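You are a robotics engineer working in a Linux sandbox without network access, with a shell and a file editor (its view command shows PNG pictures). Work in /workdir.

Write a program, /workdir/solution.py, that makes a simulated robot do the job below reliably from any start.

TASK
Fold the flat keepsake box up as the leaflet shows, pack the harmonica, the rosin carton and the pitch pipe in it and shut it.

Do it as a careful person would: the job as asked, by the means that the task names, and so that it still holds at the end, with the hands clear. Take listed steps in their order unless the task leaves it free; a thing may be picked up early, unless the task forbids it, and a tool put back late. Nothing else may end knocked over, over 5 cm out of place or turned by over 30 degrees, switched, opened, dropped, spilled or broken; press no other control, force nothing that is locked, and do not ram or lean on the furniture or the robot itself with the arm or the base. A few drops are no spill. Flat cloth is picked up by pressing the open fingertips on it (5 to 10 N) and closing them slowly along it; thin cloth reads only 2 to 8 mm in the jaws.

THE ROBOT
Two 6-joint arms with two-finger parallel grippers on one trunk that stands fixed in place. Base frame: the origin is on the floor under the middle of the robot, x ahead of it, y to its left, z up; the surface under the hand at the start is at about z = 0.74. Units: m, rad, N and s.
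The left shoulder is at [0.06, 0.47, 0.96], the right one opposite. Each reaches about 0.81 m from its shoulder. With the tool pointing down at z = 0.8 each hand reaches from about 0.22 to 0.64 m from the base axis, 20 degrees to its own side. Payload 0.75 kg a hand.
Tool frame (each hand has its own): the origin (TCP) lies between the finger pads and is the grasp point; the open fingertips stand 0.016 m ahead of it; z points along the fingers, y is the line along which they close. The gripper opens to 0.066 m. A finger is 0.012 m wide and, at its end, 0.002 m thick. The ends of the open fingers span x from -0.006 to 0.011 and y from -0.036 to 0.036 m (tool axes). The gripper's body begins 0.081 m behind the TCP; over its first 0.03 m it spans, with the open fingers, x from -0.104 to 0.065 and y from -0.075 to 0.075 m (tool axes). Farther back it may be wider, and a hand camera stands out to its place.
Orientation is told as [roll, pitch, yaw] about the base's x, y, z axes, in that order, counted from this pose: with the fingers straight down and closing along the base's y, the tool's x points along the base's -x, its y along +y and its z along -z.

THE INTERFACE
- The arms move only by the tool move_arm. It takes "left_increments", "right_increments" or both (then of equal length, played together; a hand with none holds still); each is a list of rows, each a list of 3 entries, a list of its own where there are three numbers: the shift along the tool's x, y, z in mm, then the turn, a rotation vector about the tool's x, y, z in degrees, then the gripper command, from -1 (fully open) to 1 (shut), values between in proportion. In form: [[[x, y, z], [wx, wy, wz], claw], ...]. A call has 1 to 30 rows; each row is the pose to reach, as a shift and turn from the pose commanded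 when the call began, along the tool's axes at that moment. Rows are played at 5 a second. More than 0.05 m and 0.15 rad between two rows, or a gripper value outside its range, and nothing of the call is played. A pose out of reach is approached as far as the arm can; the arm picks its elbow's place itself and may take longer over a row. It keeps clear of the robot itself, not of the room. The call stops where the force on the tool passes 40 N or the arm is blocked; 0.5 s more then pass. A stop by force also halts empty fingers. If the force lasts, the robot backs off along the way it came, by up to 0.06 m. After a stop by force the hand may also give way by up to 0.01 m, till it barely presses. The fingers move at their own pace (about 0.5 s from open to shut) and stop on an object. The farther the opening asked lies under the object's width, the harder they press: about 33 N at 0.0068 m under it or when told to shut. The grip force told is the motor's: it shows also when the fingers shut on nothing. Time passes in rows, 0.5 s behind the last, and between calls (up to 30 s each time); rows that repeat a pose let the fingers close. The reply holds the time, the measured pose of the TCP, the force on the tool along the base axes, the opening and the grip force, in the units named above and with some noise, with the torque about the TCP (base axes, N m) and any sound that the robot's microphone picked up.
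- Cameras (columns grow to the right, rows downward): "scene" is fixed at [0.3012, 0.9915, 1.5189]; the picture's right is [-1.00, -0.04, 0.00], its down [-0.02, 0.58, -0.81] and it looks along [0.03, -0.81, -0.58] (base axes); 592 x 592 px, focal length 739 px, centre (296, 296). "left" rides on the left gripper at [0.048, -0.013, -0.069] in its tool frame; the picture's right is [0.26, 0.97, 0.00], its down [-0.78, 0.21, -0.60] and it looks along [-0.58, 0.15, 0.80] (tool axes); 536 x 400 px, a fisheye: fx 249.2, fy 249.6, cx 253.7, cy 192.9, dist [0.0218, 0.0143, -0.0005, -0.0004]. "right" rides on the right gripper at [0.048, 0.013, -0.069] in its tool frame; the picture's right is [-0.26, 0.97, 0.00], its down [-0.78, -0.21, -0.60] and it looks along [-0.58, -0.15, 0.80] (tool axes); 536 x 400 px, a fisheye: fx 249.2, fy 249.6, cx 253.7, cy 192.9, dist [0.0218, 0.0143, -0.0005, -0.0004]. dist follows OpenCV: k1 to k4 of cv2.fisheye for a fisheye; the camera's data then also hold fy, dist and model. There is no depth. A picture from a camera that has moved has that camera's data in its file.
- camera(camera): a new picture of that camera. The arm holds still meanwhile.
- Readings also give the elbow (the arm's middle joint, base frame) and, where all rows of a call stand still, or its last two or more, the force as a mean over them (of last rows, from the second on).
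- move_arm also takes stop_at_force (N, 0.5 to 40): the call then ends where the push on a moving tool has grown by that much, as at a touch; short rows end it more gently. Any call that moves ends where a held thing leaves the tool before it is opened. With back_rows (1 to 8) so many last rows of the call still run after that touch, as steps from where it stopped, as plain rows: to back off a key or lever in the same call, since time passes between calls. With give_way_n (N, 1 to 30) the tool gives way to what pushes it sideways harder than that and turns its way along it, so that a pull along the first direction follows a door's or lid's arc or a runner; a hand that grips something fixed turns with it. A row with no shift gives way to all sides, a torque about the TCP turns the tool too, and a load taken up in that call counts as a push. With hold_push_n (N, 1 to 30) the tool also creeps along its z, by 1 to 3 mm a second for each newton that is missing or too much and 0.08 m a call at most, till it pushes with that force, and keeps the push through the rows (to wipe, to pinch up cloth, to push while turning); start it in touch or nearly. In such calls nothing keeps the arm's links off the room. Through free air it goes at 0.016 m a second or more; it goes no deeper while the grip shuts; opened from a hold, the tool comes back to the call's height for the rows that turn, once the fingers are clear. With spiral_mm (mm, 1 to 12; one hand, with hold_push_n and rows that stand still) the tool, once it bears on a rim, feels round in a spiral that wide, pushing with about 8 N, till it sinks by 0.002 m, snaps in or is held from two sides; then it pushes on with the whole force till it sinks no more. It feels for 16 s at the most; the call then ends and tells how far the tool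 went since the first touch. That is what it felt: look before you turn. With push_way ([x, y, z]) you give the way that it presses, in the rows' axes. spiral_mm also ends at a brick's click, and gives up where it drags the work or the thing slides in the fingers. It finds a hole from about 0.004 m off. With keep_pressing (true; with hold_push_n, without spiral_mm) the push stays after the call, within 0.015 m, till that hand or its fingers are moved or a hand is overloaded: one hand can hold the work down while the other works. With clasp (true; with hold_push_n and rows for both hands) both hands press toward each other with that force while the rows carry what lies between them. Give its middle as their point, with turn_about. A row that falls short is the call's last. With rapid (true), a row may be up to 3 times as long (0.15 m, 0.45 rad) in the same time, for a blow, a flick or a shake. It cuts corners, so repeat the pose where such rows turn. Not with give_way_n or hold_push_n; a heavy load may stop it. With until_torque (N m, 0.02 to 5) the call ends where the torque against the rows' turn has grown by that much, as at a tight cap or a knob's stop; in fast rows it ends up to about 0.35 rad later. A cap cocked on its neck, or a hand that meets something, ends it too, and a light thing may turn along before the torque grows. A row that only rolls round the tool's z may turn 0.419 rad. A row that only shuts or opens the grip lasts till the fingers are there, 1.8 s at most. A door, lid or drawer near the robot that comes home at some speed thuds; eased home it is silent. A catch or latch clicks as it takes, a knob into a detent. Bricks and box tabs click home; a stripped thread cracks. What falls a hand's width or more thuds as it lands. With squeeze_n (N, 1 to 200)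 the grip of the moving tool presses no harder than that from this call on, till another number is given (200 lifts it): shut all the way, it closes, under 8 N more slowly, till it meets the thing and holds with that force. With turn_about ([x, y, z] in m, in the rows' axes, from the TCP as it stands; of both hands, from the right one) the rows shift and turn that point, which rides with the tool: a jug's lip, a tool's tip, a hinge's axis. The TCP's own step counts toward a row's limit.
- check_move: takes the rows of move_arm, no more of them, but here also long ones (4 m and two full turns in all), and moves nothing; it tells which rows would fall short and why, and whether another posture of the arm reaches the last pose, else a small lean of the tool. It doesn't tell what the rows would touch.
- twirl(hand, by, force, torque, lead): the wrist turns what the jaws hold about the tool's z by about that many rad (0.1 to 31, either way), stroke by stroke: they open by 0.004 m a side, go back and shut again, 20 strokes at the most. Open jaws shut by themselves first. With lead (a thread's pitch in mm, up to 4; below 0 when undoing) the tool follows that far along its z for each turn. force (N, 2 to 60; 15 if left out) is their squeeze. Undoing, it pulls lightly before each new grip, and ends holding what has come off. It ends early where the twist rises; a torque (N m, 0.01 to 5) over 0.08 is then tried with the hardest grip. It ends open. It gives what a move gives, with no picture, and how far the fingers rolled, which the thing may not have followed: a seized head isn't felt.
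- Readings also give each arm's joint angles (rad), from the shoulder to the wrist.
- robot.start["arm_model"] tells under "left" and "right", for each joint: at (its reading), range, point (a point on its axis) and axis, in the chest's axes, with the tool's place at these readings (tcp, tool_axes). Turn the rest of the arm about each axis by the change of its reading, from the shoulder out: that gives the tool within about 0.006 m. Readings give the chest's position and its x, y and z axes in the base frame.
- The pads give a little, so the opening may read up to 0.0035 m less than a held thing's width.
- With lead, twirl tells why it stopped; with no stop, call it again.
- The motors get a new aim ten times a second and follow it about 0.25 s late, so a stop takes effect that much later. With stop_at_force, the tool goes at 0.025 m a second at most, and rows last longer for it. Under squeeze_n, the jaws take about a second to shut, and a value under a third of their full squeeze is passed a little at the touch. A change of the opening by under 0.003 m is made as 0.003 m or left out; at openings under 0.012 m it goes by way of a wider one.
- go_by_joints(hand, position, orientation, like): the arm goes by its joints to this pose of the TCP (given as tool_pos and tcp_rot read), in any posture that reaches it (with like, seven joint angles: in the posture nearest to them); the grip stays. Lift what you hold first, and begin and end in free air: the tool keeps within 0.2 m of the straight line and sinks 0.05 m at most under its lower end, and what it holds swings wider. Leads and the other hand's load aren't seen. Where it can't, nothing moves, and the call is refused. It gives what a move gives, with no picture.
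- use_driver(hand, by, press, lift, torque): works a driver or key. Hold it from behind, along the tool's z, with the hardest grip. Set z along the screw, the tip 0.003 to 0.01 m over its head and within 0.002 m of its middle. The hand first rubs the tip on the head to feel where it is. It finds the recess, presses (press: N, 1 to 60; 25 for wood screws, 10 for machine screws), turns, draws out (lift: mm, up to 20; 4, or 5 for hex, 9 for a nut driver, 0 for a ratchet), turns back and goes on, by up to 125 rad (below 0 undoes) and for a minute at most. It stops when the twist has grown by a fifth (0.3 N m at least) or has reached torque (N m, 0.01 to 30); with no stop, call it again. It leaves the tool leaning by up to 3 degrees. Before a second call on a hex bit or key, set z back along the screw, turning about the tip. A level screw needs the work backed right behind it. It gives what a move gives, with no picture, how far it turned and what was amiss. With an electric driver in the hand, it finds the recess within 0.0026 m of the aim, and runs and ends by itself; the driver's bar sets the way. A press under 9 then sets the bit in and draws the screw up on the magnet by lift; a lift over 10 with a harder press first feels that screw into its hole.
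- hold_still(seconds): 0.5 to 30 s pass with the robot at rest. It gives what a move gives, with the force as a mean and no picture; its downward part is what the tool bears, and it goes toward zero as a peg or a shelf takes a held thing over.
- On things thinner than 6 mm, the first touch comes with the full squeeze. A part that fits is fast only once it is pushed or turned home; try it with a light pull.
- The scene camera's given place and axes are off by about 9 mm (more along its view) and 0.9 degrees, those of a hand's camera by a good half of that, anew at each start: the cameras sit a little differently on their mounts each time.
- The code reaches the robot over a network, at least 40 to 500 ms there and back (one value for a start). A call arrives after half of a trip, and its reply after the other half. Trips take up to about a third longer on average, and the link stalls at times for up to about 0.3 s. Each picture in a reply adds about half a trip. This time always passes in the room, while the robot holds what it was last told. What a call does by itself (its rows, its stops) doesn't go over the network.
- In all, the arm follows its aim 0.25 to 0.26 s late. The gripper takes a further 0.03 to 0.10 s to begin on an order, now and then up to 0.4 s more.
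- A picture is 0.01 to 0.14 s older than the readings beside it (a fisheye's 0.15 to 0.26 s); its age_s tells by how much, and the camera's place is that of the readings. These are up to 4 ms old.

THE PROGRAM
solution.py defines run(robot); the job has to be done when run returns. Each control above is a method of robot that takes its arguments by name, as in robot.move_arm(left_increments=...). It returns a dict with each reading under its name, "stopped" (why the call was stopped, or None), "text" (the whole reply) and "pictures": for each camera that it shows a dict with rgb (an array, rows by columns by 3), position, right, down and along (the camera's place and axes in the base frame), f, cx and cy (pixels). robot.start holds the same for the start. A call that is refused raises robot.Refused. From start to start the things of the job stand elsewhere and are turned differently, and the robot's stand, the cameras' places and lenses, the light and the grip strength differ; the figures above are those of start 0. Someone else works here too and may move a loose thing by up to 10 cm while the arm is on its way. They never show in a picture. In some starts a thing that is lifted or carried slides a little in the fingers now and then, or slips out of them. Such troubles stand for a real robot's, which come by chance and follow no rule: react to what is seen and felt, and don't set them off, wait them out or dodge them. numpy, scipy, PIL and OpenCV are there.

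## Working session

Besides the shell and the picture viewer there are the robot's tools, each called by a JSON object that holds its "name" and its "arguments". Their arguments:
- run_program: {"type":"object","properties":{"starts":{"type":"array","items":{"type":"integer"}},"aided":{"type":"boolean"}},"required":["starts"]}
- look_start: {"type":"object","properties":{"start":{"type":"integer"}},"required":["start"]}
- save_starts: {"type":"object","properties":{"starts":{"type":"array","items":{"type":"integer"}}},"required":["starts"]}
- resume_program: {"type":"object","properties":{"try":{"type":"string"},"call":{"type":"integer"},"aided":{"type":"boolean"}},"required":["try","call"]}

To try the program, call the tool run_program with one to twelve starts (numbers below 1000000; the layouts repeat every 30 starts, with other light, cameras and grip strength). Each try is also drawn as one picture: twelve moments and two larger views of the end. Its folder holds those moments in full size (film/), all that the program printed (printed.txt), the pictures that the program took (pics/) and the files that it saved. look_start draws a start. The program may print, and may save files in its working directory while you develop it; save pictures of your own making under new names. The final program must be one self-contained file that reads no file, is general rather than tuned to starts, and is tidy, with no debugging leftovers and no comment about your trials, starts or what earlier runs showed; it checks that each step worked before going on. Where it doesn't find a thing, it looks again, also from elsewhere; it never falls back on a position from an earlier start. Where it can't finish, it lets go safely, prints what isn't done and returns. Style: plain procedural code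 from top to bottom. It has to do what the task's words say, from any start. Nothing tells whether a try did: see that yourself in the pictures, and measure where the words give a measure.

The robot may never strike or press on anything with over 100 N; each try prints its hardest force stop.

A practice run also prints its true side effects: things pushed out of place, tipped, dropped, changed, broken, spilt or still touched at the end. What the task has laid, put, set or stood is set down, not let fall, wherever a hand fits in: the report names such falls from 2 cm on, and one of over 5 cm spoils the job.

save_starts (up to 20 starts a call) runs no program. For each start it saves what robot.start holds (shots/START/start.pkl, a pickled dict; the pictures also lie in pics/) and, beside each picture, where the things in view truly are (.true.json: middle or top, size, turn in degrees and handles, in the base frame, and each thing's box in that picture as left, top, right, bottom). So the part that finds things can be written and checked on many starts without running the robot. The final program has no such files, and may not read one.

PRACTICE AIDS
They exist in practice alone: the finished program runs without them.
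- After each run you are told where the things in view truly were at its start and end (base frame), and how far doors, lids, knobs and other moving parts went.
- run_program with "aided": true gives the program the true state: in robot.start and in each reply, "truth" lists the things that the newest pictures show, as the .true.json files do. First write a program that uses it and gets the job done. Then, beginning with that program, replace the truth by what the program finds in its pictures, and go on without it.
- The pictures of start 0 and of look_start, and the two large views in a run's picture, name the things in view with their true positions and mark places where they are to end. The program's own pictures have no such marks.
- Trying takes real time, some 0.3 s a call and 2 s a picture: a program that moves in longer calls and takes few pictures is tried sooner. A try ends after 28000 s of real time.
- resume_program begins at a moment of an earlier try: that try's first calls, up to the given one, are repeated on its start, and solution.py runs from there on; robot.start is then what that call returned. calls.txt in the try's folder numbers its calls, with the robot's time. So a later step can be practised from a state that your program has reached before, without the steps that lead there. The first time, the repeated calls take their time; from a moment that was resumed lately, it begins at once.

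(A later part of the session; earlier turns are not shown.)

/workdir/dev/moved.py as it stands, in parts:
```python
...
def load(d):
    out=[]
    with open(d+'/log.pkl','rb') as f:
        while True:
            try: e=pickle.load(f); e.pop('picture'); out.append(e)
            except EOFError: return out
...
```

{"name": "run_program", "arguments": {"starts": [0,30,39,43,51], "aided": true}}

```text
start 0: the program ran to its end; ended at 12 s after 7 calls; force stops 0; side effects: none; picture: runs/076_start0/film.png
truly, at the start (base frame, m): flat keepsake box middle [0.373, -0.141, 0.741], turned 159.0 degrees; harmonica middle [0.399, 0.234, 0.749], turned -105.0 degrees; flat keepsake box inside top [0.373, -0.143, 0.743], turned 159.0 degrees; rosin carton middle [0.521, 0.126, 0.749], turned -71.0 degrees; pitch pipe middle [0.269, 0.126, 0.748], turned -51.0 degrees; flat keepsake box right side middle [0.264, -0.1, 0.741], turned to 0.0 degrees (shut 90.0, open 0.0); flat keepsake box front wall middle [0.416, -0.027, 0.741], turned to -0.0 degrees (shut 90.0, open 0.0); flat keepsake box back wall middle [0.33, -0.256, 0.741], turned to -0.0 degrees (shut 90.0, open 0.0); flat keepsake box right front ear middle [0.307, 0.015, 0.741], turned to -0.0 degrees (shut 90.0, open 0.0); flat keepsake box right back ear middle [0.221, -0.214, 0.741], turned to 0.0 degrees (shut 90.0, open 0.0); flat keepsake box wall top middle [0.427, 0.0, 0.741], turned to -0.0 degrees (shut 90.0, open 0.0); flat keepsake box left side middle [0.483, -0.182, 0.741], turned to 0.0 degrees (shut 90.0, open 0.0); flat keepsake box inner wall middle [0.437, 0.027, 0.741], turned to 0.0 degrees (shut 90.0, open 0.0); flat keepsake box left front ear middle [0.526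, -0.068, 0.741], turned to -0.0 degrees (shut 90.0, open 0.0); flat keepsake box left back ear middle [0.44, -0.296, 0.741], turned to 0.0 degrees (shut 90.0, open 0.0); flat keepsake box lid middle [0.289, -0.365, 0.741], turned to 0.0 degrees (shut 90.0, open 0.0)
truly, at the end (base frame, m): flat keepsake box middle [0.373, -0.141, 0.741], turned 159.0 degrees; harmonica middle [0.399, 0.234, 0.749], turned -105.0 degrees; flat keepsake box inside top [0.373, -0.143, 0.743], turned 159.0 degrees; rosin carton middle [0.521, 0.126, 0.749], turned -71.0 degrees; pitch pipe middle [0.269, 0.126, 0.748], turned -51.0 degrees; flat keepsake box right side middle [0.264, -0.1, 0.741], turned to 0.0 degrees (shut 90.0, open 0.0); flat keepsake box front wall middle [0.416, -0.027, 0.741], turned to -0.0 degrees (shut 90.0, open 0.0); flat keepsake box right front ear middle [0.307, 0.015, 0.741], turned to -0.0 degrees (shut 90.0, open 0.0); flat keepsake box back wall middle [0.33, -0.256, 0.741], turned to -0.0 degrees (shut 90.0, open 0.0); flat keepsake box right back ear middle [0.221, -0.214, 0.741], turned to 0.0 degrees (shut 90.0, open 0.0); flat keepsake box wall top middle [0.427, 0.0, 0.741], turned to -0.0 degrees (shut 90.0, open 0.0); flat keepsake box left side middle [0.483, -0.182, 0.741], turned to 0.0 degrees (shut 90.0, open 0.0); flat keepsake box inner wall middle [0.437, 0.027, 0.741], turned to 0.0 degrees (shut 90.0, open 0.0); flat keepsake box left front ear middle [0.526, -0.068, 0.741], turned to -0.0 degrees (shut 90.0, open 0.0); flat keepsake box left back ear middle [0.44, -0.296, 0.741], turned to 0.0 degrees (shut 90.0, open 0.0); flat keepsake box lid middle [0.289, -0.365, 0.741], turned to 0.0 degrees (shut 90.0, open 0.0)
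truly, parts that move: flat keepsake box right side turns from 90 (shut) to 0 (open) degrees: 0 at the start, 0 to 0 on the way, 0 at the end; flat keepsake box front wall turns from 90 (shut) to 0 (open) degrees: -0 at the start, -0 to -0 on the way, -0 at the end; flat keepsake box back wall turns from 90 (shut) to 0 (open) degrees: -0 at the start, -0 to -0 on the way, -0 at the end; flat keepsake box right front ear turns from 90 (shut) to 0 (open) degrees: -0 at the start, -0 to -0 on the way, -0 at the end; flat keepsake box right back ear turns from 90 (shut) to 0 (open) degrees: 0 at the start, 0 to 0 on the way, 0 at the end; flat keepsake box wall top turns from 90 (shut) to 0 (open) degrees: -0 at the start, -0 to -0 on the way, -0 at the end; flat keepsake box left side turns from 90 (shut) to 0 (open) degrees: 0 at the start, 0 to 0 on the way, 0 at the end; flat keepsake box inner wall turns from 90 (shut) to 0 (open) degrees: 0 at the start, 0 to 0 on the way, 0 at the end

start 30: the program ran to its end; ended at 512 s after 319 calls; force stops 2, the hardest at 44 N; side effects: none; picture: runs/076_start30/film.png
truly, at the start (base frame, m): flat keepsake box middle [0.373, -0.141, 0.741], turned 159.0 degrees; harmonica middle [0.399, 0.234, 0.749], turned -105.0 degrees; flat keepsake box inside top [0.373, -0.143, 0.743], turned 159.0 degrees; rosin carton middle [0.521, 0.126, 0.749], turned -71.0 degrees; pitch pipe middle [0.269, 0.126, 0.748], turned -51.0 degrees; flat keepsake box inner wall middle [0.437, 0.027, 0.741], turned to 0.0 degrees (shut 90.0, open 0.0); flat keepsake box right front ear middle [0.307, 0.015, 0.741], turned to -0.0 degrees (shut 90.0, open 0.0); flat keepsake box wall top middle [0.427, 0.0,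 0.741], turned to -0.0 degrees (shut 90.0, open 0.0); flat keepsake box front wall middle [0.416, -0.027, 0.741], turned to -0.0 degrees (shut 90.0, open 0.0); flat keepsake box right side middle [0.264, -0.1, 0.741], turned to 0.0 degrees (shut 90.0, open 0.0); flat keepsake box right back ear middle [0.221, -0.214, 0.741], turned to 0.0 degrees (shut 90.0, open 0.0); flat keepsake box back wall middle [0.33, -0.256, 0.741], turned to -0.0 degrees (shut 90.0, open 0.0); flat keepsake box left front ear middle [0.526, -0.068, 0.741], turned to -0.0 degrees (shut 90.0, open 0.0); flat keepsake box left side middle [0.483, -0.182, 0.741], turned to 0.0 degrees (shut 90.0, open 0.0); flat keepsake box right lid wing middle [0.188, -0.331, 0.741], turned to 0.0 degrees (shut 90.0, open 0.0); flat keepsake box left back ear middle [0.44, -0.296, 0.741], turned to 0.0 degrees (shut 90.0, open 0.0)
truly, at the end (base frame, m): flat keepsake box middle [0.385, -0.097, 0.742], turned 161.0 degrees; harmonica middle [0.399, 0.234, 0.749], turned -105.0 degrees; flat keepsake box inside top [0.384, -0.099, 0.743], turned 161.0 degrees; rosin carton middle [0.521, 0.126, 0.749], turned -71.0 degrees; pitch pipe middle [0.269, 0.126, 0.748], turned -51.0 degrees; flat keepsake box left lid wing middle [0.407, -0.362, 0.744], turned to 6.6 degrees (shut 90.0, open 0.0); flat keepsake box lid middle [0.307, -0.324, 0.741], turned to 0.0 degrees (shut 90.0, open 0.0); flat keepsake box left back ear middle [0.456, -0.25, 0.744], turned to 0.0 degrees (shut 90.0, open 0.0); flat keepsake box back wall middle [0.345, -0.213, 0.742], turned to -0.0 degrees (shut 90.0, open 0.0); flat keepsake box lid flap middle [0.27, -0.43, 0.742], turned to 0.1 degrees (shut 90.0, open 0.0); flat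 keepsake box right lid wing middle [0.205, -0.292, 0.744], turned to 6.2 degrees (shut 90.0, open 0.0); flat keepsake box left side middle [0.495, -0.135, 0.744], turned to 5.8 degrees (shut 90.0, open 0.0); flat keepsake box right back ear middle [0.234, -0.175, 0.742], turned to 0.0 degrees (shut 90.0, open 0.0); flat keepsake box right side middle [0.274, -0.059, 0.742], turned to 0.0 degrees (shut 90.0, open 0.0); flat keepsake box right front ear middle [0.314, 0.057, 0.742], turned to 0.0 degrees (shut 90.0, open 0.0); flat keepsake box left front ear middle [0.535, -0.019, 0.744], turned to 0.0 degrees (shut 90.0, open 0.0)
truly, parts that move: flat keepsake box inner wall turns from 90 (shut) to 0 (open) degrees: 0 at the start, 0 to 0.1 on the way, 0.1 at the end; flat keepsake box right front ear turns from 90 (shut) to 0 (open) degrees: -0 at the start, -0 to -0 on the way, 0 at the end; flat keepsake box wall top turns from 90 (shut) to 0 (open) degrees: -0 at the start, -0.1 to -0 on the way, -0.1 at the end; flat keepsake box front wall turns from 90 (shut) to 0 (open) degrees: -0 at the start, -0 to 0.4 on the way, -0 at the end; flat keepsake box right side turns from 90 (shut) to 0 (open) degrees: 0 at the start, 0 to 0 on the way, 0 at the end; flat keepsake box right back ear turns from 90 (shut) to 0 (open) degrees: 0 at the start, 0 to 0 on the way, 0 at the end; flat keepsake box back wall turns from 90 (shut) to 0 (open) degrees: -0 at the start, -0.1 to -0 on the way, -0 at the end; flat keepsake box left front ear turns from 90 (shut) to 0 (open) degrees: -0 at the start, -0 to -0 on the way, 0 at the end
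DONE back wall=0 lid=0 flap=0 far wing=0 near wing=0 [  0.373  -0.141 -21.   ]

start 39: the program ran to its end; ended at 572 s after 363 calls; force stops 0; side effects: none; picture: runs/076_start39/film.png
truly, at the start (base frame, m): flat keepsake box middle [0.266, -0.166, 0.741], turned -176.0 degrees; harmonica middle [0.488, 0.268, 0.749], turned -59.0 degrees; flat keepsake box inside top [0.266, -0.167, 0.743], turned -176.0 degrees; rosin carton middle [0.448, 0.147, 0.749], turned 127.0 degrees; pitch pipe middle [0.295, 0.222, 0.748], turned 163.0 degrees; flat keepsake box left front ear middle [0.374, -0.035, 0.741], turned to -0.0 degrees (shut 90.0, open 0.0); flat keepsake box front wall middle [0.257, -0.044, 0.741], turned to -0.0 degrees (shut 90.0, open 0.0); flat keepsake box wall top middle [0.255, -0.015, 0.741], turned to -0.0 degrees (shut 90.0, open 0.0); flat keepsake box inner wall middle [0.253, 0.013, 0.741], turned to 0.0 degrees (shut 90.0, open 0.0); flat keepsake box left side middle [0.383, -0.158, 0.741], turned to 0.0 degrees (shut 90.0, open 0.0); box leaflet middle [0.609, -0.117, 0.873], turned -89.0 degrees; flat keepsake box right front ear middle [0.14, -0.052, 0.741], turned to -0.0 degrees (shut 90.0, open 0.0); flat keepsake box left back ear middle [0.391, -0.279, 0.741], turned to 0.0 degrees (shut 90.0, open 0.0); flat keepsake box right side middle [0.149, -0.174, 0.741], turned to 0.0 degrees (shut 90.0, open 0.0); flat keepsake box back wall middle [0.274, -0.288, 0.741], turned to -0.0 degrees (shut 90.0, open 0.0); flat keepsake box right back ear middle [0.157, -0.295, 0.741], turned to 0.0 degrees (shut 90.0, open 0.0)
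truly, at the end (base frame, m): flat keepsake box middle [0.364, -0.095, 0.742], turned 161.0 degrees; harmonica middle [0.488, 0.268, 0.749], turned -59.0 degrees; flat keepsake box inside top [0.364, -0.097, 0.743], turned 161.0 degrees; rosin carton middle [0.448, 0.147, 0.749], turned 127.0 degrees; pitch pipe middle [0.295, 0.222, 0.748], turned 163.0 degrees; flat keepsake box left lid wing middle [0.387, -0.36, 0.743], turned to 5.6 degrees (shut 90.0, open 0.0); flat keepsake box lid middle [0.287, -0.322, 0.741], turned to 0.0 degrees (shut 90.0, open 0.0); flat keepsake box left back ear middle [0.435, -0.248, 0.745], turned to 0.1 degrees (shut 90.0, open 0.0); flat keepsake box back wall middle [0.325, -0.211, 0.742], turned to 0.1 degrees (shut 90.0, open 0.0); flat keepsake box lid flap middle [0.251, -0.428, 0.742], turned to 0.1 degrees (shut 90.0, open 0.0); flat keepsake box right lid wing middle [0.185, -0.291, 0.744], turned to 6.1 degrees (shut 90.0, open 0.0); flat keepsake box left side middle [0.475, -0.133, 0.745], turned to 8.3 degrees (shut 90.0, open 0.0); flat keepsake box right back ear middle [0.214, -0.173, 0.742], turned to 0.2 degrees (shut 90.0, open 0.0); box leaflet middle [0.631, -0.12, 0.873], turned -92.0 degrees; flat keepsake box right side middle [0.253, -0.058, 0.742], turned to 0.0 degrees (shut 90.0, open 0.0); flat keepsake box right front ear middle [0.293, 0.058, 0.742], turned to 0.0 degrees (shut 90.0, open 0.0)
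truly, parts that move: flat keepsake box left front ear turns from 90 (shut) to 0 (open) degrees: -0 at the start, -0 to 8.2 on the way, 1.3 at the end; flat keepsake box front wall turns from 90 (shut) to 0 (open) degrees: -0 at the start, -0.9 to 0.3 on the way, -0.7 at the end; flat keepsake box wall top turns from 90 (shut) to 0 (open) degrees: -0 at the start, -0.1 to 0.3 on the way, 0.2 at the end; flat keepsake box inner wall turns from 90 (shut) to 0 (open) degrees: 0 at the start, 0 to 0.5 on the way, 0.4 at the end; flat keepsake box left side turns from 90 (shut) to 0 (open) degrees: 0 at the start, 0 to 22.7 on the way, 8.3 at the end; flat keepsake box right front ear turns from 90 (shut) to 0 (open) degrees: -0 at the start, -0 to -0 on the way, 0 at the end; flat keepsake box left back ear turns from 90 (shut) to 0 (open) degrees: 0 at the start, 0 to 0.1 on the way, 0.1 at the end; flat keepsake box right side turns from 90 (shut) to 0 (open) degrees: 0 at the start, 0 to 0 on the way, 0 at the end
DONE back wall=0 lid=0 flap=0 far wing=0 near wing=0 [ 0.266 -0.166  4.   ]

start 43: the program ran to its end; ended at 561 s after 273 calls; force stops 1, the hardest at 40 N; side effects: none; picture: runs/076_start43/film.png
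truly, at the start (base frame, m): flat keepsake box middle [0.386, -0.161, 0.741], turned -176.0 degrees; harmonica middle [0.397, 0.214, 0.749], turned 55.0 degrees; flat keepsake box inside top [0.386, -0.162, 0.743], turned -176.0 degrees; rosin carton middle [0.477, 0.116, 0.749], turned 54.0 degrees; pitch pipe middle [0.293, 0.211, 0.748], turned 77.0 degrees; flat keepsake box front wall middle [0.378, -0.039, 0.741], turned to -0.0 degrees (shut 90.0, open 0.0); flat keepsake box wall top middle [0.376, -0.01, 0.741], turned to -0.0 degrees (shut 90.0, open 0.0); flat keepsake box right front ear middle [0.261, -0.046, 0.741], turned to -0.0 degrees (shut 90.0, open 0.0); flat keepsake box right side middle [0.269, -0.169, 0.741], turned to 0.0 degrees (shut 90.0, open 0.0); flat keepsake box inner wall middle [0.374, 0.019, 0.741], turned to 0.0 degrees (shut 90.0, open 0.0); flat keepsake box left front ear middle [0.495, -0.03, 0.741], turned to -0.0 degrees (shut 90.0, open 0.0); flat keepsake box left side middle [0.503, -0.152, 0.741], turned to 0.0 degrees (shut 90.0, open 0.0); flat keepsake box back wall middle [0.395, -0.283, 0.741], turned to -0.0 degrees (shut 90.0, open 0.0); flat keepsake box right back ear middle [0.278, -0.29, 0.741], turned to 0.0 degrees (shut 90.0, open 0.0); flat keepsake box left back ear middle [0.511, -0.274, 0.741], turned to 0.0 degrees (shut 90.0, open 0.0); flat keepsake box lid middle [0.403, -0.399, 0.741], turned to 0.0 degrees (shut 90.0, open 0.0)
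truly, at the end (base frame, m): flat keepsake box middle [0.39, -0.102, 0.742], turned 164.0 degrees; harmonica middle [0.397, 0.214, 0.749], turned 55.0 degrees; flat keepsake box inside top [0.389, -0.104, 0.743], turned 164.0 degrees; rosin carton middle [0.481, 0.288, 0.749], turned 90.0 degrees; pitch pipe middle [0.293, 0.211, 0.748], turned 77.0 degrees; flat keepsake box left lid wing middle [0.424, -0.365, 0.743], turned to 4.5 degrees (shut 90.0, open 0.0); flat keepsake box lid middle [0.323, -0.332, 0.741], turned to 0.0 degrees (shut 90.0, open 0.0); flat keepsake box left back ear middle [0.468, -0.252, 0.744], turned to 0.0 degrees (shut 90.0, open 0.0); flat keepsake box back wall middle [0.355, -0.22, 0.742], turned to -0.0 degrees (shut 90.0, open 0.0); flat keepsake box lid flap middle [0.291, -0.44, 0.742], turned to 0.1 degrees (shut 90.0, open 0.0); flat keepsake box right lid wing middle [0.219, -0.306, 0.744], turned to 6.6 degrees (shut 90.0, open 0.0); flat keepsake box left side middle [0.502, -0.135, 0.744], turned to 5.1 degrees (shut 90.0, open 0.0); flat keepsake box right back ear middle [0.243, -0.187, 0.742], turned to 0.0 degrees (shut 90.0, open 0.0); box leaflet middle [0.711, -0.242, 0.873], turned -92.0 degrees; flat keepsake box right side middle [0.277, -0.07, 0.742], turned to 0.0 degrees (shut 90.0, open 0.0); flat keepsake box right front ear middle [0.312, 0.048, 0.742], turned to 0.0 degrees (shut 90.0, open 0.0)
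truly, parts that move: flat keepsake box front wall turns from 90 (shut) to 0 (open) degrees: -0 at the start, -0 to 0.3 on the way, -0 at the end; flat keepsake box wall top turns from 90 (shut) to 0 (open) degrees: -0 at the start, -0.1 to -0 on the way, -0.1 at the end; flat keepsake box right front ear turns from 90 (shut) to 0 (open) degrees: -0 at the start, -0 to -0 on the way, 0 at the end; flat keepsake box right side turns from 90 (shut) to 0 (open) degrees: 0 at the start, 0 to 0 on the way, 0 at the end; flat keepsake box inner wall turns from 90 (shut) to 0 (open) degrees: 0 at the start, 0 to 0.1 on the way, 0.1 at the end; flat keepsake box left front ear turns from 90 (shut) to 0 (open) degrees: -0 at the start, -0 to -0 on the way, 0 at the end; flat keepsake box left side turns from 90 (shut) to 0 (open) degrees: 0 at the start, 0 to 21.5 on the way, 5.1 at the end; flat keepsake box back wall turns from 90 (shut) to 0 (open) degrees: -0 at the start, -0.1 to 0.1 on the way, -0 at the end
DONE back wall=0 lid=0 flap=0 far wing=0 near wing=0 [ 0.386 -0.161  4.   ]

start 51: the program ran to its end; ended at 434 s after 271 calls; force stops 2, the hardest at 44 N; side effects: none; picture: runs/076_start51/film.png
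truly, at the start (base frame, m): flat keepsake box middle [0.378, -0.195, 0.741], turned 167.0 degrees; harmonica middle [0.524, 0.074, 0.749], turned -80.0 degrees; flat keepsake box inside top [0.377, -0.196, 0.743], turned 167.0 degrees; rosin carton middle [0.402, 0.077, 0.749], turned 16.0 degrees; pitch pipe middle [0.302, 0.169, 0.748], turned -115.0 degrees; flat keepsake box inner wall middle [0.417, -0.02, 0.741], turned to 0.0 degrees (shut 90.0, open 0.0); flat keepsake box right front ear middle [0.291, -0.049, 0.741], turned to -0.0 degrees (shut 90.0, open 0.0); flat keepsake box wall top middle [0.411, -0.047, 0.741], turned to -0.0 degrees (shut 90.0, open 0.0); flat keepsake box front wall middle [0.405, -0.075, 0.741], turned to -0.0 degrees (shut 90.0, open 0.0); flat keepsake box right side middle [0.264, -0.169, 0.741], turned to 0.0 degrees (shut 90.0, open 0.0); flat keepsake box right back ear middle [0.237, -0.288, 0.741], turned to 0.0 degrees (shut 90.0, open 0.0); flat keepsake box back wall middle [0.351, -0.314, 0.741], turned to -0.0 degrees (shut 90.0, open 0.0); flat keepsake box left side middle [0.492, -0.221, 0.741], turned to 0.0 degrees (shut 90.0, open 0.0); flat keepsake box left front ear middle [0.519, -0.101, 0.741], turned to -0.0 degrees (shut 90.0, open 0.0); flat keepsake box left back ear middle [0.465, -0.339, 0.741], turned to 0.0 degrees (shut 90.0, open 0.0); flat keepsake box right lid wing middle [0.22, -0.408, 0.741], turned to 0.0 degrees (shut 90.0, open 0.0)
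truly, at the end (base frame, m): flat keepsake box middle [0.383, -0.099, 0.742], turned 164.0 degrees; harmonica middle [0.532, 0.076, 0.749], turned -71.0 degrees; rosin carton middle [0.35, 0.291, 0.749], turned -90.0 degrees; pitch pipe middle [0.302, 0.169, 0.748], turned -115.0 degrees; flat keepsake box left lid wing middle [0.418, -0.362, 0.743], turned to 4.4 degrees (shut 90.0, open 0.0); flat keepsake box lid middle [0.316, -0.329, 0.741], turned to 0.0 degrees (shut 90.0, open 0.0); flat keepsake box left back ear middle [0.461, -0.249, 0.744], turned to 0.0 degrees (shut 90.0, open 0.0); flat keepsake box back wall middle [0.349, -0.217, 0.742], turned to -0.0 degrees (shut 90.0, open 0.0); flat keepsake box lid flap middle [0.284, -0.437, 0.742], turned to 0.1 degrees (shut 90.0, open 0.0); flat keepsake box right lid wing middle [0.212, -0.302, 0.744], turned to 6.5 degrees (shut 90.0, open 0.0); flat keepsake box left side middle [0.495, -0.132, 0.744], turned to 6.3 degrees (shut 90.0, open 0.0); box leaflet middle [0.691, -0.328, 0.873], turned -91.0 degrees; flat keepsake box right side middle [0.27, -0.067, 0.742], turned to 0.0 degrees (shut 90.0, open 0.0); flat keepsake box right front ear middle [0.305, 0.051, 0.742], turned to 0.0 degrees (shut 90.0, open 0.0); flat keepsake box left front ear middle [0.529, -0.014, 0.744], turned to 0.0 degrees (shut 90.0, open 0.0); flat keepsake box inner wall middle [0.433, 0.073, 0.742], turned to 0.1 degrees (shut 90.0, open 0.0)
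truly, parts that move: flat keepsake box inner wall turns from 90 (shut) to 0 (open) degrees: 0 at the start, 0 to 0.1 on the way, 0.1 at the end; flat keepsake box right front ear turns from 90 (shut) to 0 (open) degrees: -0 at the start, -0 to -0 on the way, 0 at the end; flat keepsake box wall top turns from 90 (shut) to 0 (open) degrees: -0 at the start, -0.1 to -0 on the way, -0.1 at the end; flat keepsake box front wall turns from 90 (shut) to 0 (open) degrees: -0 at the start, -0 to 0.1 on the way, -0 at the end; flat keepsake box right side turns from 90 (shut) to 0 (open) degrees: 0 at the start, 0 to 0 on the way, 0 at the end; flat keepsake box right back ear turns from 90 (shut) to 0 (open) degrees: 0 at the start, 0 to 0 on the way, 0 at the end; flat keepsake box back wall turns from 90 (shut) to 0 (open) degrees: -0 at the start, -0.1 to -0 on the way, -0 at the end; flat keepsake box left side turns from 90 (shut) to 0 (open) degrees: 0 at the start, 0 to 22.8 on the way, 6.3 at the end
DONE back wall=0 lid=0 flap=0 far wing=0 near wing=0 [  0.378  -0.195 -13.   ]
```

{"name": "resume_program", "arguments": {"try": "075_start37", "call": 876, "aided": true}}

```text
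start 37: the program ran to its end; ended at 1552 s after 64 calls; force stops 3, the hardest at 46 N; side effects: flat box flap is still touched; picture: runs/077_start37/film.png
truly, at the start (base frame, m): flat keepsake box middle [0.469, -0.229, 0.741], turned 178.0 degrees; harmonica middle [0.629, 0.1, 0.749], turned -113.0 degrees; flat keepsake box inside top [0.469, -0.231, 0.743], turned 178.0 degrees; rosin carton middle [0.552, 0.075, 0.749], turned -156.0 degrees; pitch pipe middle [0.663, 0.233, 0.748], turned 153.0 degrees; flat keepsake box right side middle [0.352, -0.226, 0.741], turned to 0.0 degrees (shut 90.0, open 0.0); flat keepsake box right front ear middle [0.356, -0.104, 0.741], turned to -0.0 degrees (shut 90.0, open 0.0); flat keepsake box right back ear middle [0.349, -0.348, 0.741], turned to 0.0 degrees (shut 90.0, open 0.0); flat keepsake box front wall middle [0.473, -0.107, 0.741], turned to -0.0 degrees (shut 90.0, open 0.0); flat keepsake box wall top middle [0.473, -0.078, 0.741], turned to -0.0 degrees (shut 90.0, open 0.0); flat keepsake box back wall middle [0.466, -0.352, 0.741], turned to -0.0 degrees (shut 90.0, open 0.0); folded recital t-shirt middle [0.51, 0.893, 0.792], turned -90.0 degrees; flat keepsake box inner wall middle [0.474, -0.05, 0.741], turned to 0.0 degrees (shut 90.0, open 0.0); folded recital t-shirt middle [0.51, 0.888, 0.771], turned -89.0 degrees; flat keepsake box left side middle [0.586, -0.233, 0.741], turned to 0.0 degrees (shut 90.0, open 0.0); folded recital t-shirt middle [0.51, 0.893, 0.75], turned -91.0 degrees
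truly, at the end (base frame, m): flat keepsake box middle [0.421, 0.201, 0.743], turned 114.0 degrees; harmonica middle [0.629, 0.1, 0.749], turned -113.0 degrees; flat keepsake box inside top [0.42, 0.2, 0.744], turned 114.0 degrees; rosin carton middle [0.552, 0.075, 0.749], turned -156.0 degrees; pitch pipe middle [0.663, 0.233, 0.748], turned 153.0 degrees; flat keepsake box right back ear middle [0.312, 0.223, 0.768], turned to 94.3 degrees (shut 90.0, open 0.0); flat keepsake box right side middle [0.384, 0.285, 0.767], turned to 88.7 degrees (shut 90.0, open 0.0); flat keepsake box wall top middle [0.507, 0.239, 0.795], turned to 79.3 degrees (shut 90.0, open 0.0); flat keepsake box back wall middle [0.31, 0.152, 0.742], turned to -1.5 degrees (shut 90.0, open 0.0); flat keepsake box left back ear middle [0.363, 0.106, 0.77], turned to 92.4 degrees (shut 90.0, open 0.0); flat keepsake box right lid wing middle [0.159, 0.192, 0.751], turned to 58.2 degrees (shut 90.0, open 0.0); flat keepsake box inner wall middle [0.503, 0.237, 0.77], turned to 99.7 degrees (shut 90.0, open 0.0); flat keepsake box front wall middle [0.51, 0.24, 0.769], turned to 89.5 degrees (shut 90.0, open 0.0); flat keepsake box left side middle [0.458, 0.117, 0.77], turned to 88.7 degrees (shut 90.0, open 0.0); flat keepsake box lid middle [0.203, 0.105, 0.736], turned to -2.2 degrees (shut 90.0, open 0.0); flat keepsake box left lid wing middle [0.236, 0.016, 0.755], turned to 67.2 degrees (shut 90.0, open 0.0)
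truly, parts that move: flat keepsake box right side turns from 90 (shut) to 0 (open) degrees: 0 at the start, 0 to 154.1 on the way, 88.7 at the end; flat keepsake box right front ear turns from 90 (shut) to 0 (open) degrees: -0 at the start, -58 to 152 on the way, 89.6 at the end; flat keepsake box right back ear turns from 90 (shut) to 0 (open) degrees: 0 at the start, -58 to 172 on the way, 94.3 at the end; flat keepsake box front wall turns from 90 (shut) to 0 (open) degrees: -0 at the start, -1.8 to 91.7 on the way, 89.5 at the end; flat keepsake box wall top turns from 90 (shut) to 0 (open) degrees: -0 at the start, -0.3 to 79.7 on the way, 79.3 at the end; flat keepsake box back wall turns from 90 (shut) to 0 (open) degrees: -0 at the start, -2.1 to 1.8 on the way, -1.5 at the end; flat keepsake box inner wall turns from 90 (shut) to 0 (open) degrees: 0 at the start, 0 to 121 on the way, 99.7 at the end; flat keepsake box left side turns from 90 (shut) to 0 (open) degrees: 0 at the start, 0 to 157.1 on the way, 88.7 at the end
FAILED stand ZeroDivisionError('division by zero')
```

```bash
ls -d /workdir/runs/07[6-9]*
```

```text
/workdir/runs/076_start0
/workdir/runs/076_start30
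/workdir/runs/076_start39
/workdir/runs/076_start43
/workdir/runs/076_start51
/workdir/runs/077_start37
```

```bash
cd /workdir; cat runs/076_start0/notes.txt | cut -c1-200; cat runs/077_start37/notes.txt | grep -vE "^  [^ ]|^    " | cut -c1-170| head -30; ls runs/077_start37/; for s in 30 39 43 51; do echo "== $s"; grep -E "stroke|Error" runs/076_start$s/notes.txt | python3 -c "
import sys,re
for l in sys.stdin:
    if 'ODD' in l or 'MOVE' in l or '|' not in l: 
        if 'held' not in l: print('   ',l.strip()[:60], l.strip()[-40:])
        continue
    m=re.search(r'stroke (\w+ \w+) (\(.*?\)) (\[.*?\])',l); tr=re.findall(r'(-?\d+):w(\d+) f(\d+) a(-?\d+)',l)
    print(m.group(1),m.group(2),m.group(3),'SLIP' if 'SLIP' in l else '','OVER' if 'OVER' in l else '',re.search(r'foot \S+',l).group(0),' '.join('w%s/%s'%(t[1],t[3]) for t in tr[2:]))"; done
```

```text
left after 0 [0.3205, 0.1499, 1.0408]
left after 1 [0.3199, 0.1507, 1.0393]
   ODD 5 ["stopped in row 2 (right hand): the force on the tool changed by as much as was asked; the commanded pose now lies on the row's line, as far along as the tool got"] [[-0.1, 0.5, -0.4], [7.1,
stopped in row 2 (right hand): the force on the tool changed by as much as was asked; the commanded pose now lies on the row's line, as far along as the tool got
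left after 2 [0.3201, 0.15, 1.0368]
[879 1466s 7s] arrive right [94.2 -9.1 31.8] [ 7.8  6.3 -0.1] [0.386, -0.078, 0.742]
[882 1471s 13s] arrive right [21.7  2.6 31.6] [ 0.2  0.5 -7.8] [0.314, -0.066, 0.744]
[884 1474s 16s] lift right [21.5  1.  81.6] [ 1.7  2.3 -6.9] [0.314, -0.066, 0.742]
[889 1479s 20s] look 0.84 [ 0.313 -0.067 -0.577] [-0.994 -0.785 -0.577] 
[892 1485s 24s] arrive right [ 92.7 -10.5  29.1] [11.5 13.9 -4.8] [0.314, -0.066, 0.742]
[895 1489s 28s] arrive right [ 89.6 -23.1  30.8] [10.4 11.5  0.4] [0.313, -0.066, 0.742]
[897 1492s 31s] lift right [ 91.6 -22.6  83.8] [ 2.4  2.4 -6.9] [0.313, -0.066, 0.742]
[902 1497s 36s] look 0.86 [ 0.313 -0.068 -0.444] [-0.476 -2.113 -0.444] 
[903 1499s 37s] lift right [ 26.5 -59.5 261.1] [ 2.6  2.4 -6.1] [0.313, -0.066, 0.742]
[906 1503s 40s] park right [  -9.8 -352.9  245.3] [8.2 1.7 2.7] [0.313, -0.066, 0.742]
[911 1509s 46s] arrive left [-29.4 -20.2  14.8] [-3.6  6.3  3.5] [0.313, -0.066, 0.742]
   MOVE 913 [-7  0  3] -3 start_lid>pin>press
   MOVE 917 [-6  2 -6] -3 start_lid>pin>bear
   MOVE 918 [-7  3 -7] -2 start_lid>pin>bear
[918 1516s 56s] pin left [-60.6   1.3 -36.9] [-7.2  5.5 12.7] [0.289, -0.061, 0.731]
[923 1525s 67s] arrive right [  99.4 -210.7   21.5] [-7.5 -4.4  2.1] [0.288, -0.061, 0.73]
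[924 1526s 69s] wing w 0.0
[928 1536s 83s] lift right [  95.2 -112.4  162.3] [ 1.9  2.  -5.8] [0.288, -0.061, 0.73]
[931 1539s 88s] park right [ -11.4 -349.8  240.2] [9.2 1.6 3. ] [0.288, -0.061, 0.729]
   MOVE 934 [ -9  46 -13] -57 start_lid>withdraw>lift
   ODD 934 ["left hand out of reach, approached as far as the arm can: row 19 (row 19: the arm would meet the robot's body; short by 0.005 m and 0.0 rad)"] [[5.4, -13.8, 
   ODD 935 ["left hand out of reach, approached as far as the arm can: row 1 (row 1: the arm would meet the robot's body; short by 0.012 m and 0.017 rad)"] [[5.2, -11.9, 
[935 1545s 97s] lift left [-60.3  -2.5 -29.2] [  5.2 -11.9  -7.6] [0.279, -0.015, 0.715]
   MOVE 938 [142 216  28] 1 withdraw>park>travel
[938 1551s 107s] park left [-13.5 368.8 240.1] [ 7.2 -5.2  1.5] [0.421, 0.201, 0.743]
Traceback (most recent call last):
ZeroDivisionError: division by zero

calls.txt
film
film.png
log.pkl
notes.txt
pics
printed.txt
s_884_lift_right.png
s_885_lift_right_L.png
s_897_lift_right.png
s_898_lift_right_L.png
s_903_lift_right.png
s_904_lift_right_L.png
s_906_park_right.png
s_907_park_right_L.png
s_918_pin_left.png
s_919_pin_left_L.png
s_928_lift_right.png
s_929_lift_right_L.png
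s_931_park_right.png
s_932_park_right_L.png
s_935_lift_left.png
s_936_lift_left_L.png
s_938_park_left.png
s_939_park_left_L.png
solution.py
== 30
far side (13, 0) [14. 10. 26.] SLIP  foot -9.4 w60/1 w60/7 w59/13 w52/1
far side (15, 5) [20.  9. 26.]   foot -11.2 w58/1 w55/1 w55/1 w55/7 w54/12 w53/18 w53/20
far side (13, 5) [18. 10. 27.]   foot -11.2 w58/4 w57/3 w57/10 w56/15 w56/22 w56/24
near wing (13, 0) [-12.  -4.  26.]   foot -12.8 w56/1 w56/1 w56/8 w55/16 w54/24
    ODD 237 ['stopped in row 2 (right hand): the force on the to -0.6, 1.0], [-1.3, 0.0, 1.4]] run>stroke
far wing (13, 0) [13.  5. 22.] SLIP  foot -16.1 w59/1 w59/8 w58/16 w47/0
far wing (15, 5) [20.  4. 27.]   foot -17.4 w59/1 w58/9 w58/16 w57/25
== 39
far side (13, 0) [14.  9. 26.] SLIP  foot -6.3 w58/1 w58/0 w58/7 w58/13 w52/0
far side (15, 5) [20. 11. 26.]   foot -9.7 w57/1 w55/-0 w55/0 w54/6 w54/12 w54/18
far side (13, 5) [19.  8. 28.]   foot -10.7 w60/3 w60/9 w59/15 w58/21 w58/23
near wing (13, 0) [-6. -3. 19.] SLIP  foot -13.4 w56/0 w57/0 w56/8 w47/0
near wing (15, 5) [-9. -2. 19.] SLIP  foot -17.0 w58/0 w57/7 w49/0
near wing (13, 5) [-15.  -4.  28.]   foot -16.6 w58/1 w57/8 w57/16 w56/24
far wing (13, 0) [ 9.  4. 27.] SLIP  foot -15.2 w59/0 w59/8 w50/0
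far wing (15, 5) [17.  2. 25.] SLIP  foot -19.5 w60/0 w60/8 w59/15 w52/1
far wing (13, 5) [13.  2. 26.] SLIP  foot -17.5 w58/1 w58/0 w58/9 w58/16 w48/2
far wing (17, 8) [19.  2. 28.]   foot -20.2 w57/1 w56/0 w56/0 w55/8 w55/15 w54/23
== 43
far side (13, 0) [10.  6. 28.] SLIP  foot -7.5 w58/1 w58/7 w57/13 w50/2
far side (15, 5) [20. 12. 26.]   foot -11.0 w58/3 w57/2 w57/3 w57/9 w56/15 w56/22
    ODD 200 ['stopped in row 2 (right hand): the force on the to  0.3, 0.0], [2.6, 1.1, 1.0]] stroke>bear
near wing (13, 0) [3. 1. 1.]  OVER foot -16.5 w62/1
near wing (15, 5) [-9. -3. 20.] SLIP  foot -19.2 w58/1 w58/0 w56/7 w56/14 w46/1
near wing (13, 5) [-17.  -6.  28.]   foot -15.1 w56/1 w56/1 w56/8 w55/16 w54/24
far wing (13, 0) [11.  4. 26.] SLIP  foot -15.5 w59/1 w58/8 w58/16 w50/4
== 51
far side (13, 0) [18. 11. 24.]   foot -5.6 w57/1 w57/1 w56/6 w56/13 w56/18 w56/20
far side (15, 5) [18.  9. 26.]   foot -8.5 w57/4 w54/3 w54/4 w53/10 w53/16 w53/22 w53/23
    ODD 213 ['stopped in row 2 (right hand): the force on the to .7, 2.3], [-1.9, -0.6, 6.9]] stroke>bear
near wing (13, 0) [-2. -1.  7.]  OVER foot -15.1 w57/1
near wing (15, 5) [-16.  -3.  28.]   foot -16.4 w58/2 w58/9 w57/16 w56/25
    ODD 230 ['stopped in row 2 (right hand): the force on the to -1.3, -0.3], [2.0, 0.2, 2.3]] run>stroke
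far wing (13, 0) [ 9.  4. 23.] SLIP  foot -14.6 w59/1 w59/8 w58/16 w48/4
```

View /workdir/runs/077_start37/s_918_pin_left.png

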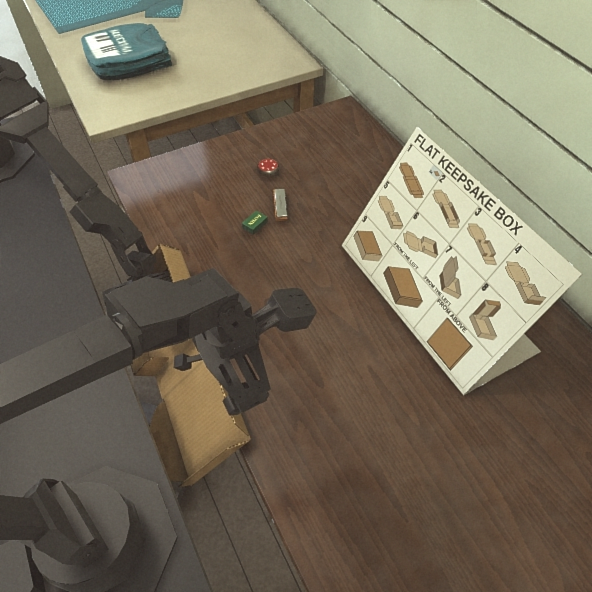

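```bash
cd /workdir; cat dev/layouts.py; ls shots | wc -l; python3 -c "
import json
for c in ('scene','left','right'):
    j=json.load(open('shots/7/pics/000_%s.true.json'%c)); print(c,[k for k in j if k!='things'],[t['name'] for t in j['things'] if 'keepsake' not in t['name']])"
```

```text
import json,numpy as np,cv2
S=1000
im=np.full((1250,800,3),255,np.uint8)
f=lambda x,y:(int((0.9-x)*0+ (x-0.1)*S),int((0.55-y)*S))
def rectp(c,s,yaw):
    a=np.radians(yaw);R=np.array([[np.cos(a),-np.sin(a)],[np.sin(a),np.cos(a)]])
    return np.array([np.array(c[:2])+R@[i*s[0]/2,j*s[1]/2] for i,j in((1,1),(1,-1),(-1,-1),(-1,1))])
for x in np.arange(0.1,0.9,0.1): cv2.line(im,f(x,.55),f(x,-.7),(220,220,220)); cv2.putText(im,'%.1f'%x,f(x,.53),0,0.4,0)
for y in np.arange(-.7,.55,0.1): cv2.line(im,f(.1,y),f(.9,y),(220,220,220)); cv2.putText(im,'%.1f'%y,f(.1,y),0,0.4,0)
for n in range(30):
    T={t['name']:t for c in('scene','left','right') for t in json.load(open(f'shots/{n}/pics/000_{c}.true.json'))['things']}
    for k,col in(('harmonica',(200,0,0)),('rosin carton',(0,160,0)),('pitch pipe',(0,0,220)),('box leaflet',(0,0,0))):
        if k not in T: print(n,'no',k); continue
        t=T[k]; P=rectp(t['centre'],t['size'],t['yaw'])
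        if k=='box leaflet':
            i=np.argsort(P[:,0])[:2]; cv2.line(im,f(*P[i[0]]),f(*P[i[1]]),col,1,cv2.LINE_AA); cv2.putText(im,str(n),f(*P[i[np.argmin(P[i,1])]]),0,0.35,col)
            b=T['flat keepsake box']; print(n,'box',b['centre'][:2],(b['yaw']%360)-180,'tent',np.round(P[i],2).tolist(),[x for x in T if 'keepsake' not in x and x not in('harmonica','rosin carton','pitch pipe','box leaflet')])
        else: cv2.polylines(im,[np.array([f(*p) for p in P])],True,col,1,cv2.LINE_AA)
    cv2.circle(im,f(*T['flat keepsake box']['centre'][:2]),3,(0,140,200),-1)
for y in(.47,-.47): cv2.circle(im,f(.06,y),590,(200,0,200),1)
cv2.imwrite('v/a.png',cv2.resize(im,None,fx=0.75,fy=0.75,interpolation=cv2.INTER_AREA))
30
scene ['time_s'] ['harmonica', 'rosin carton', 'pitch pipe', 'folded recital t-shirt', 'folded recital t-shirt', 'folded recital t-shirt']
left ['time_s'] ['harmonica', 'rosin carton', 'pitch pipe', 'folded recital t-shirt', 'folded recital t-shirt', 'folded recital t-shirt']
right ['time_s'] ['harmonica', 'rosin carton', 'pitch pipe', 'folded recital t-shirt', 'folded recital t-shirt', 'folded recital t-shirt']
```

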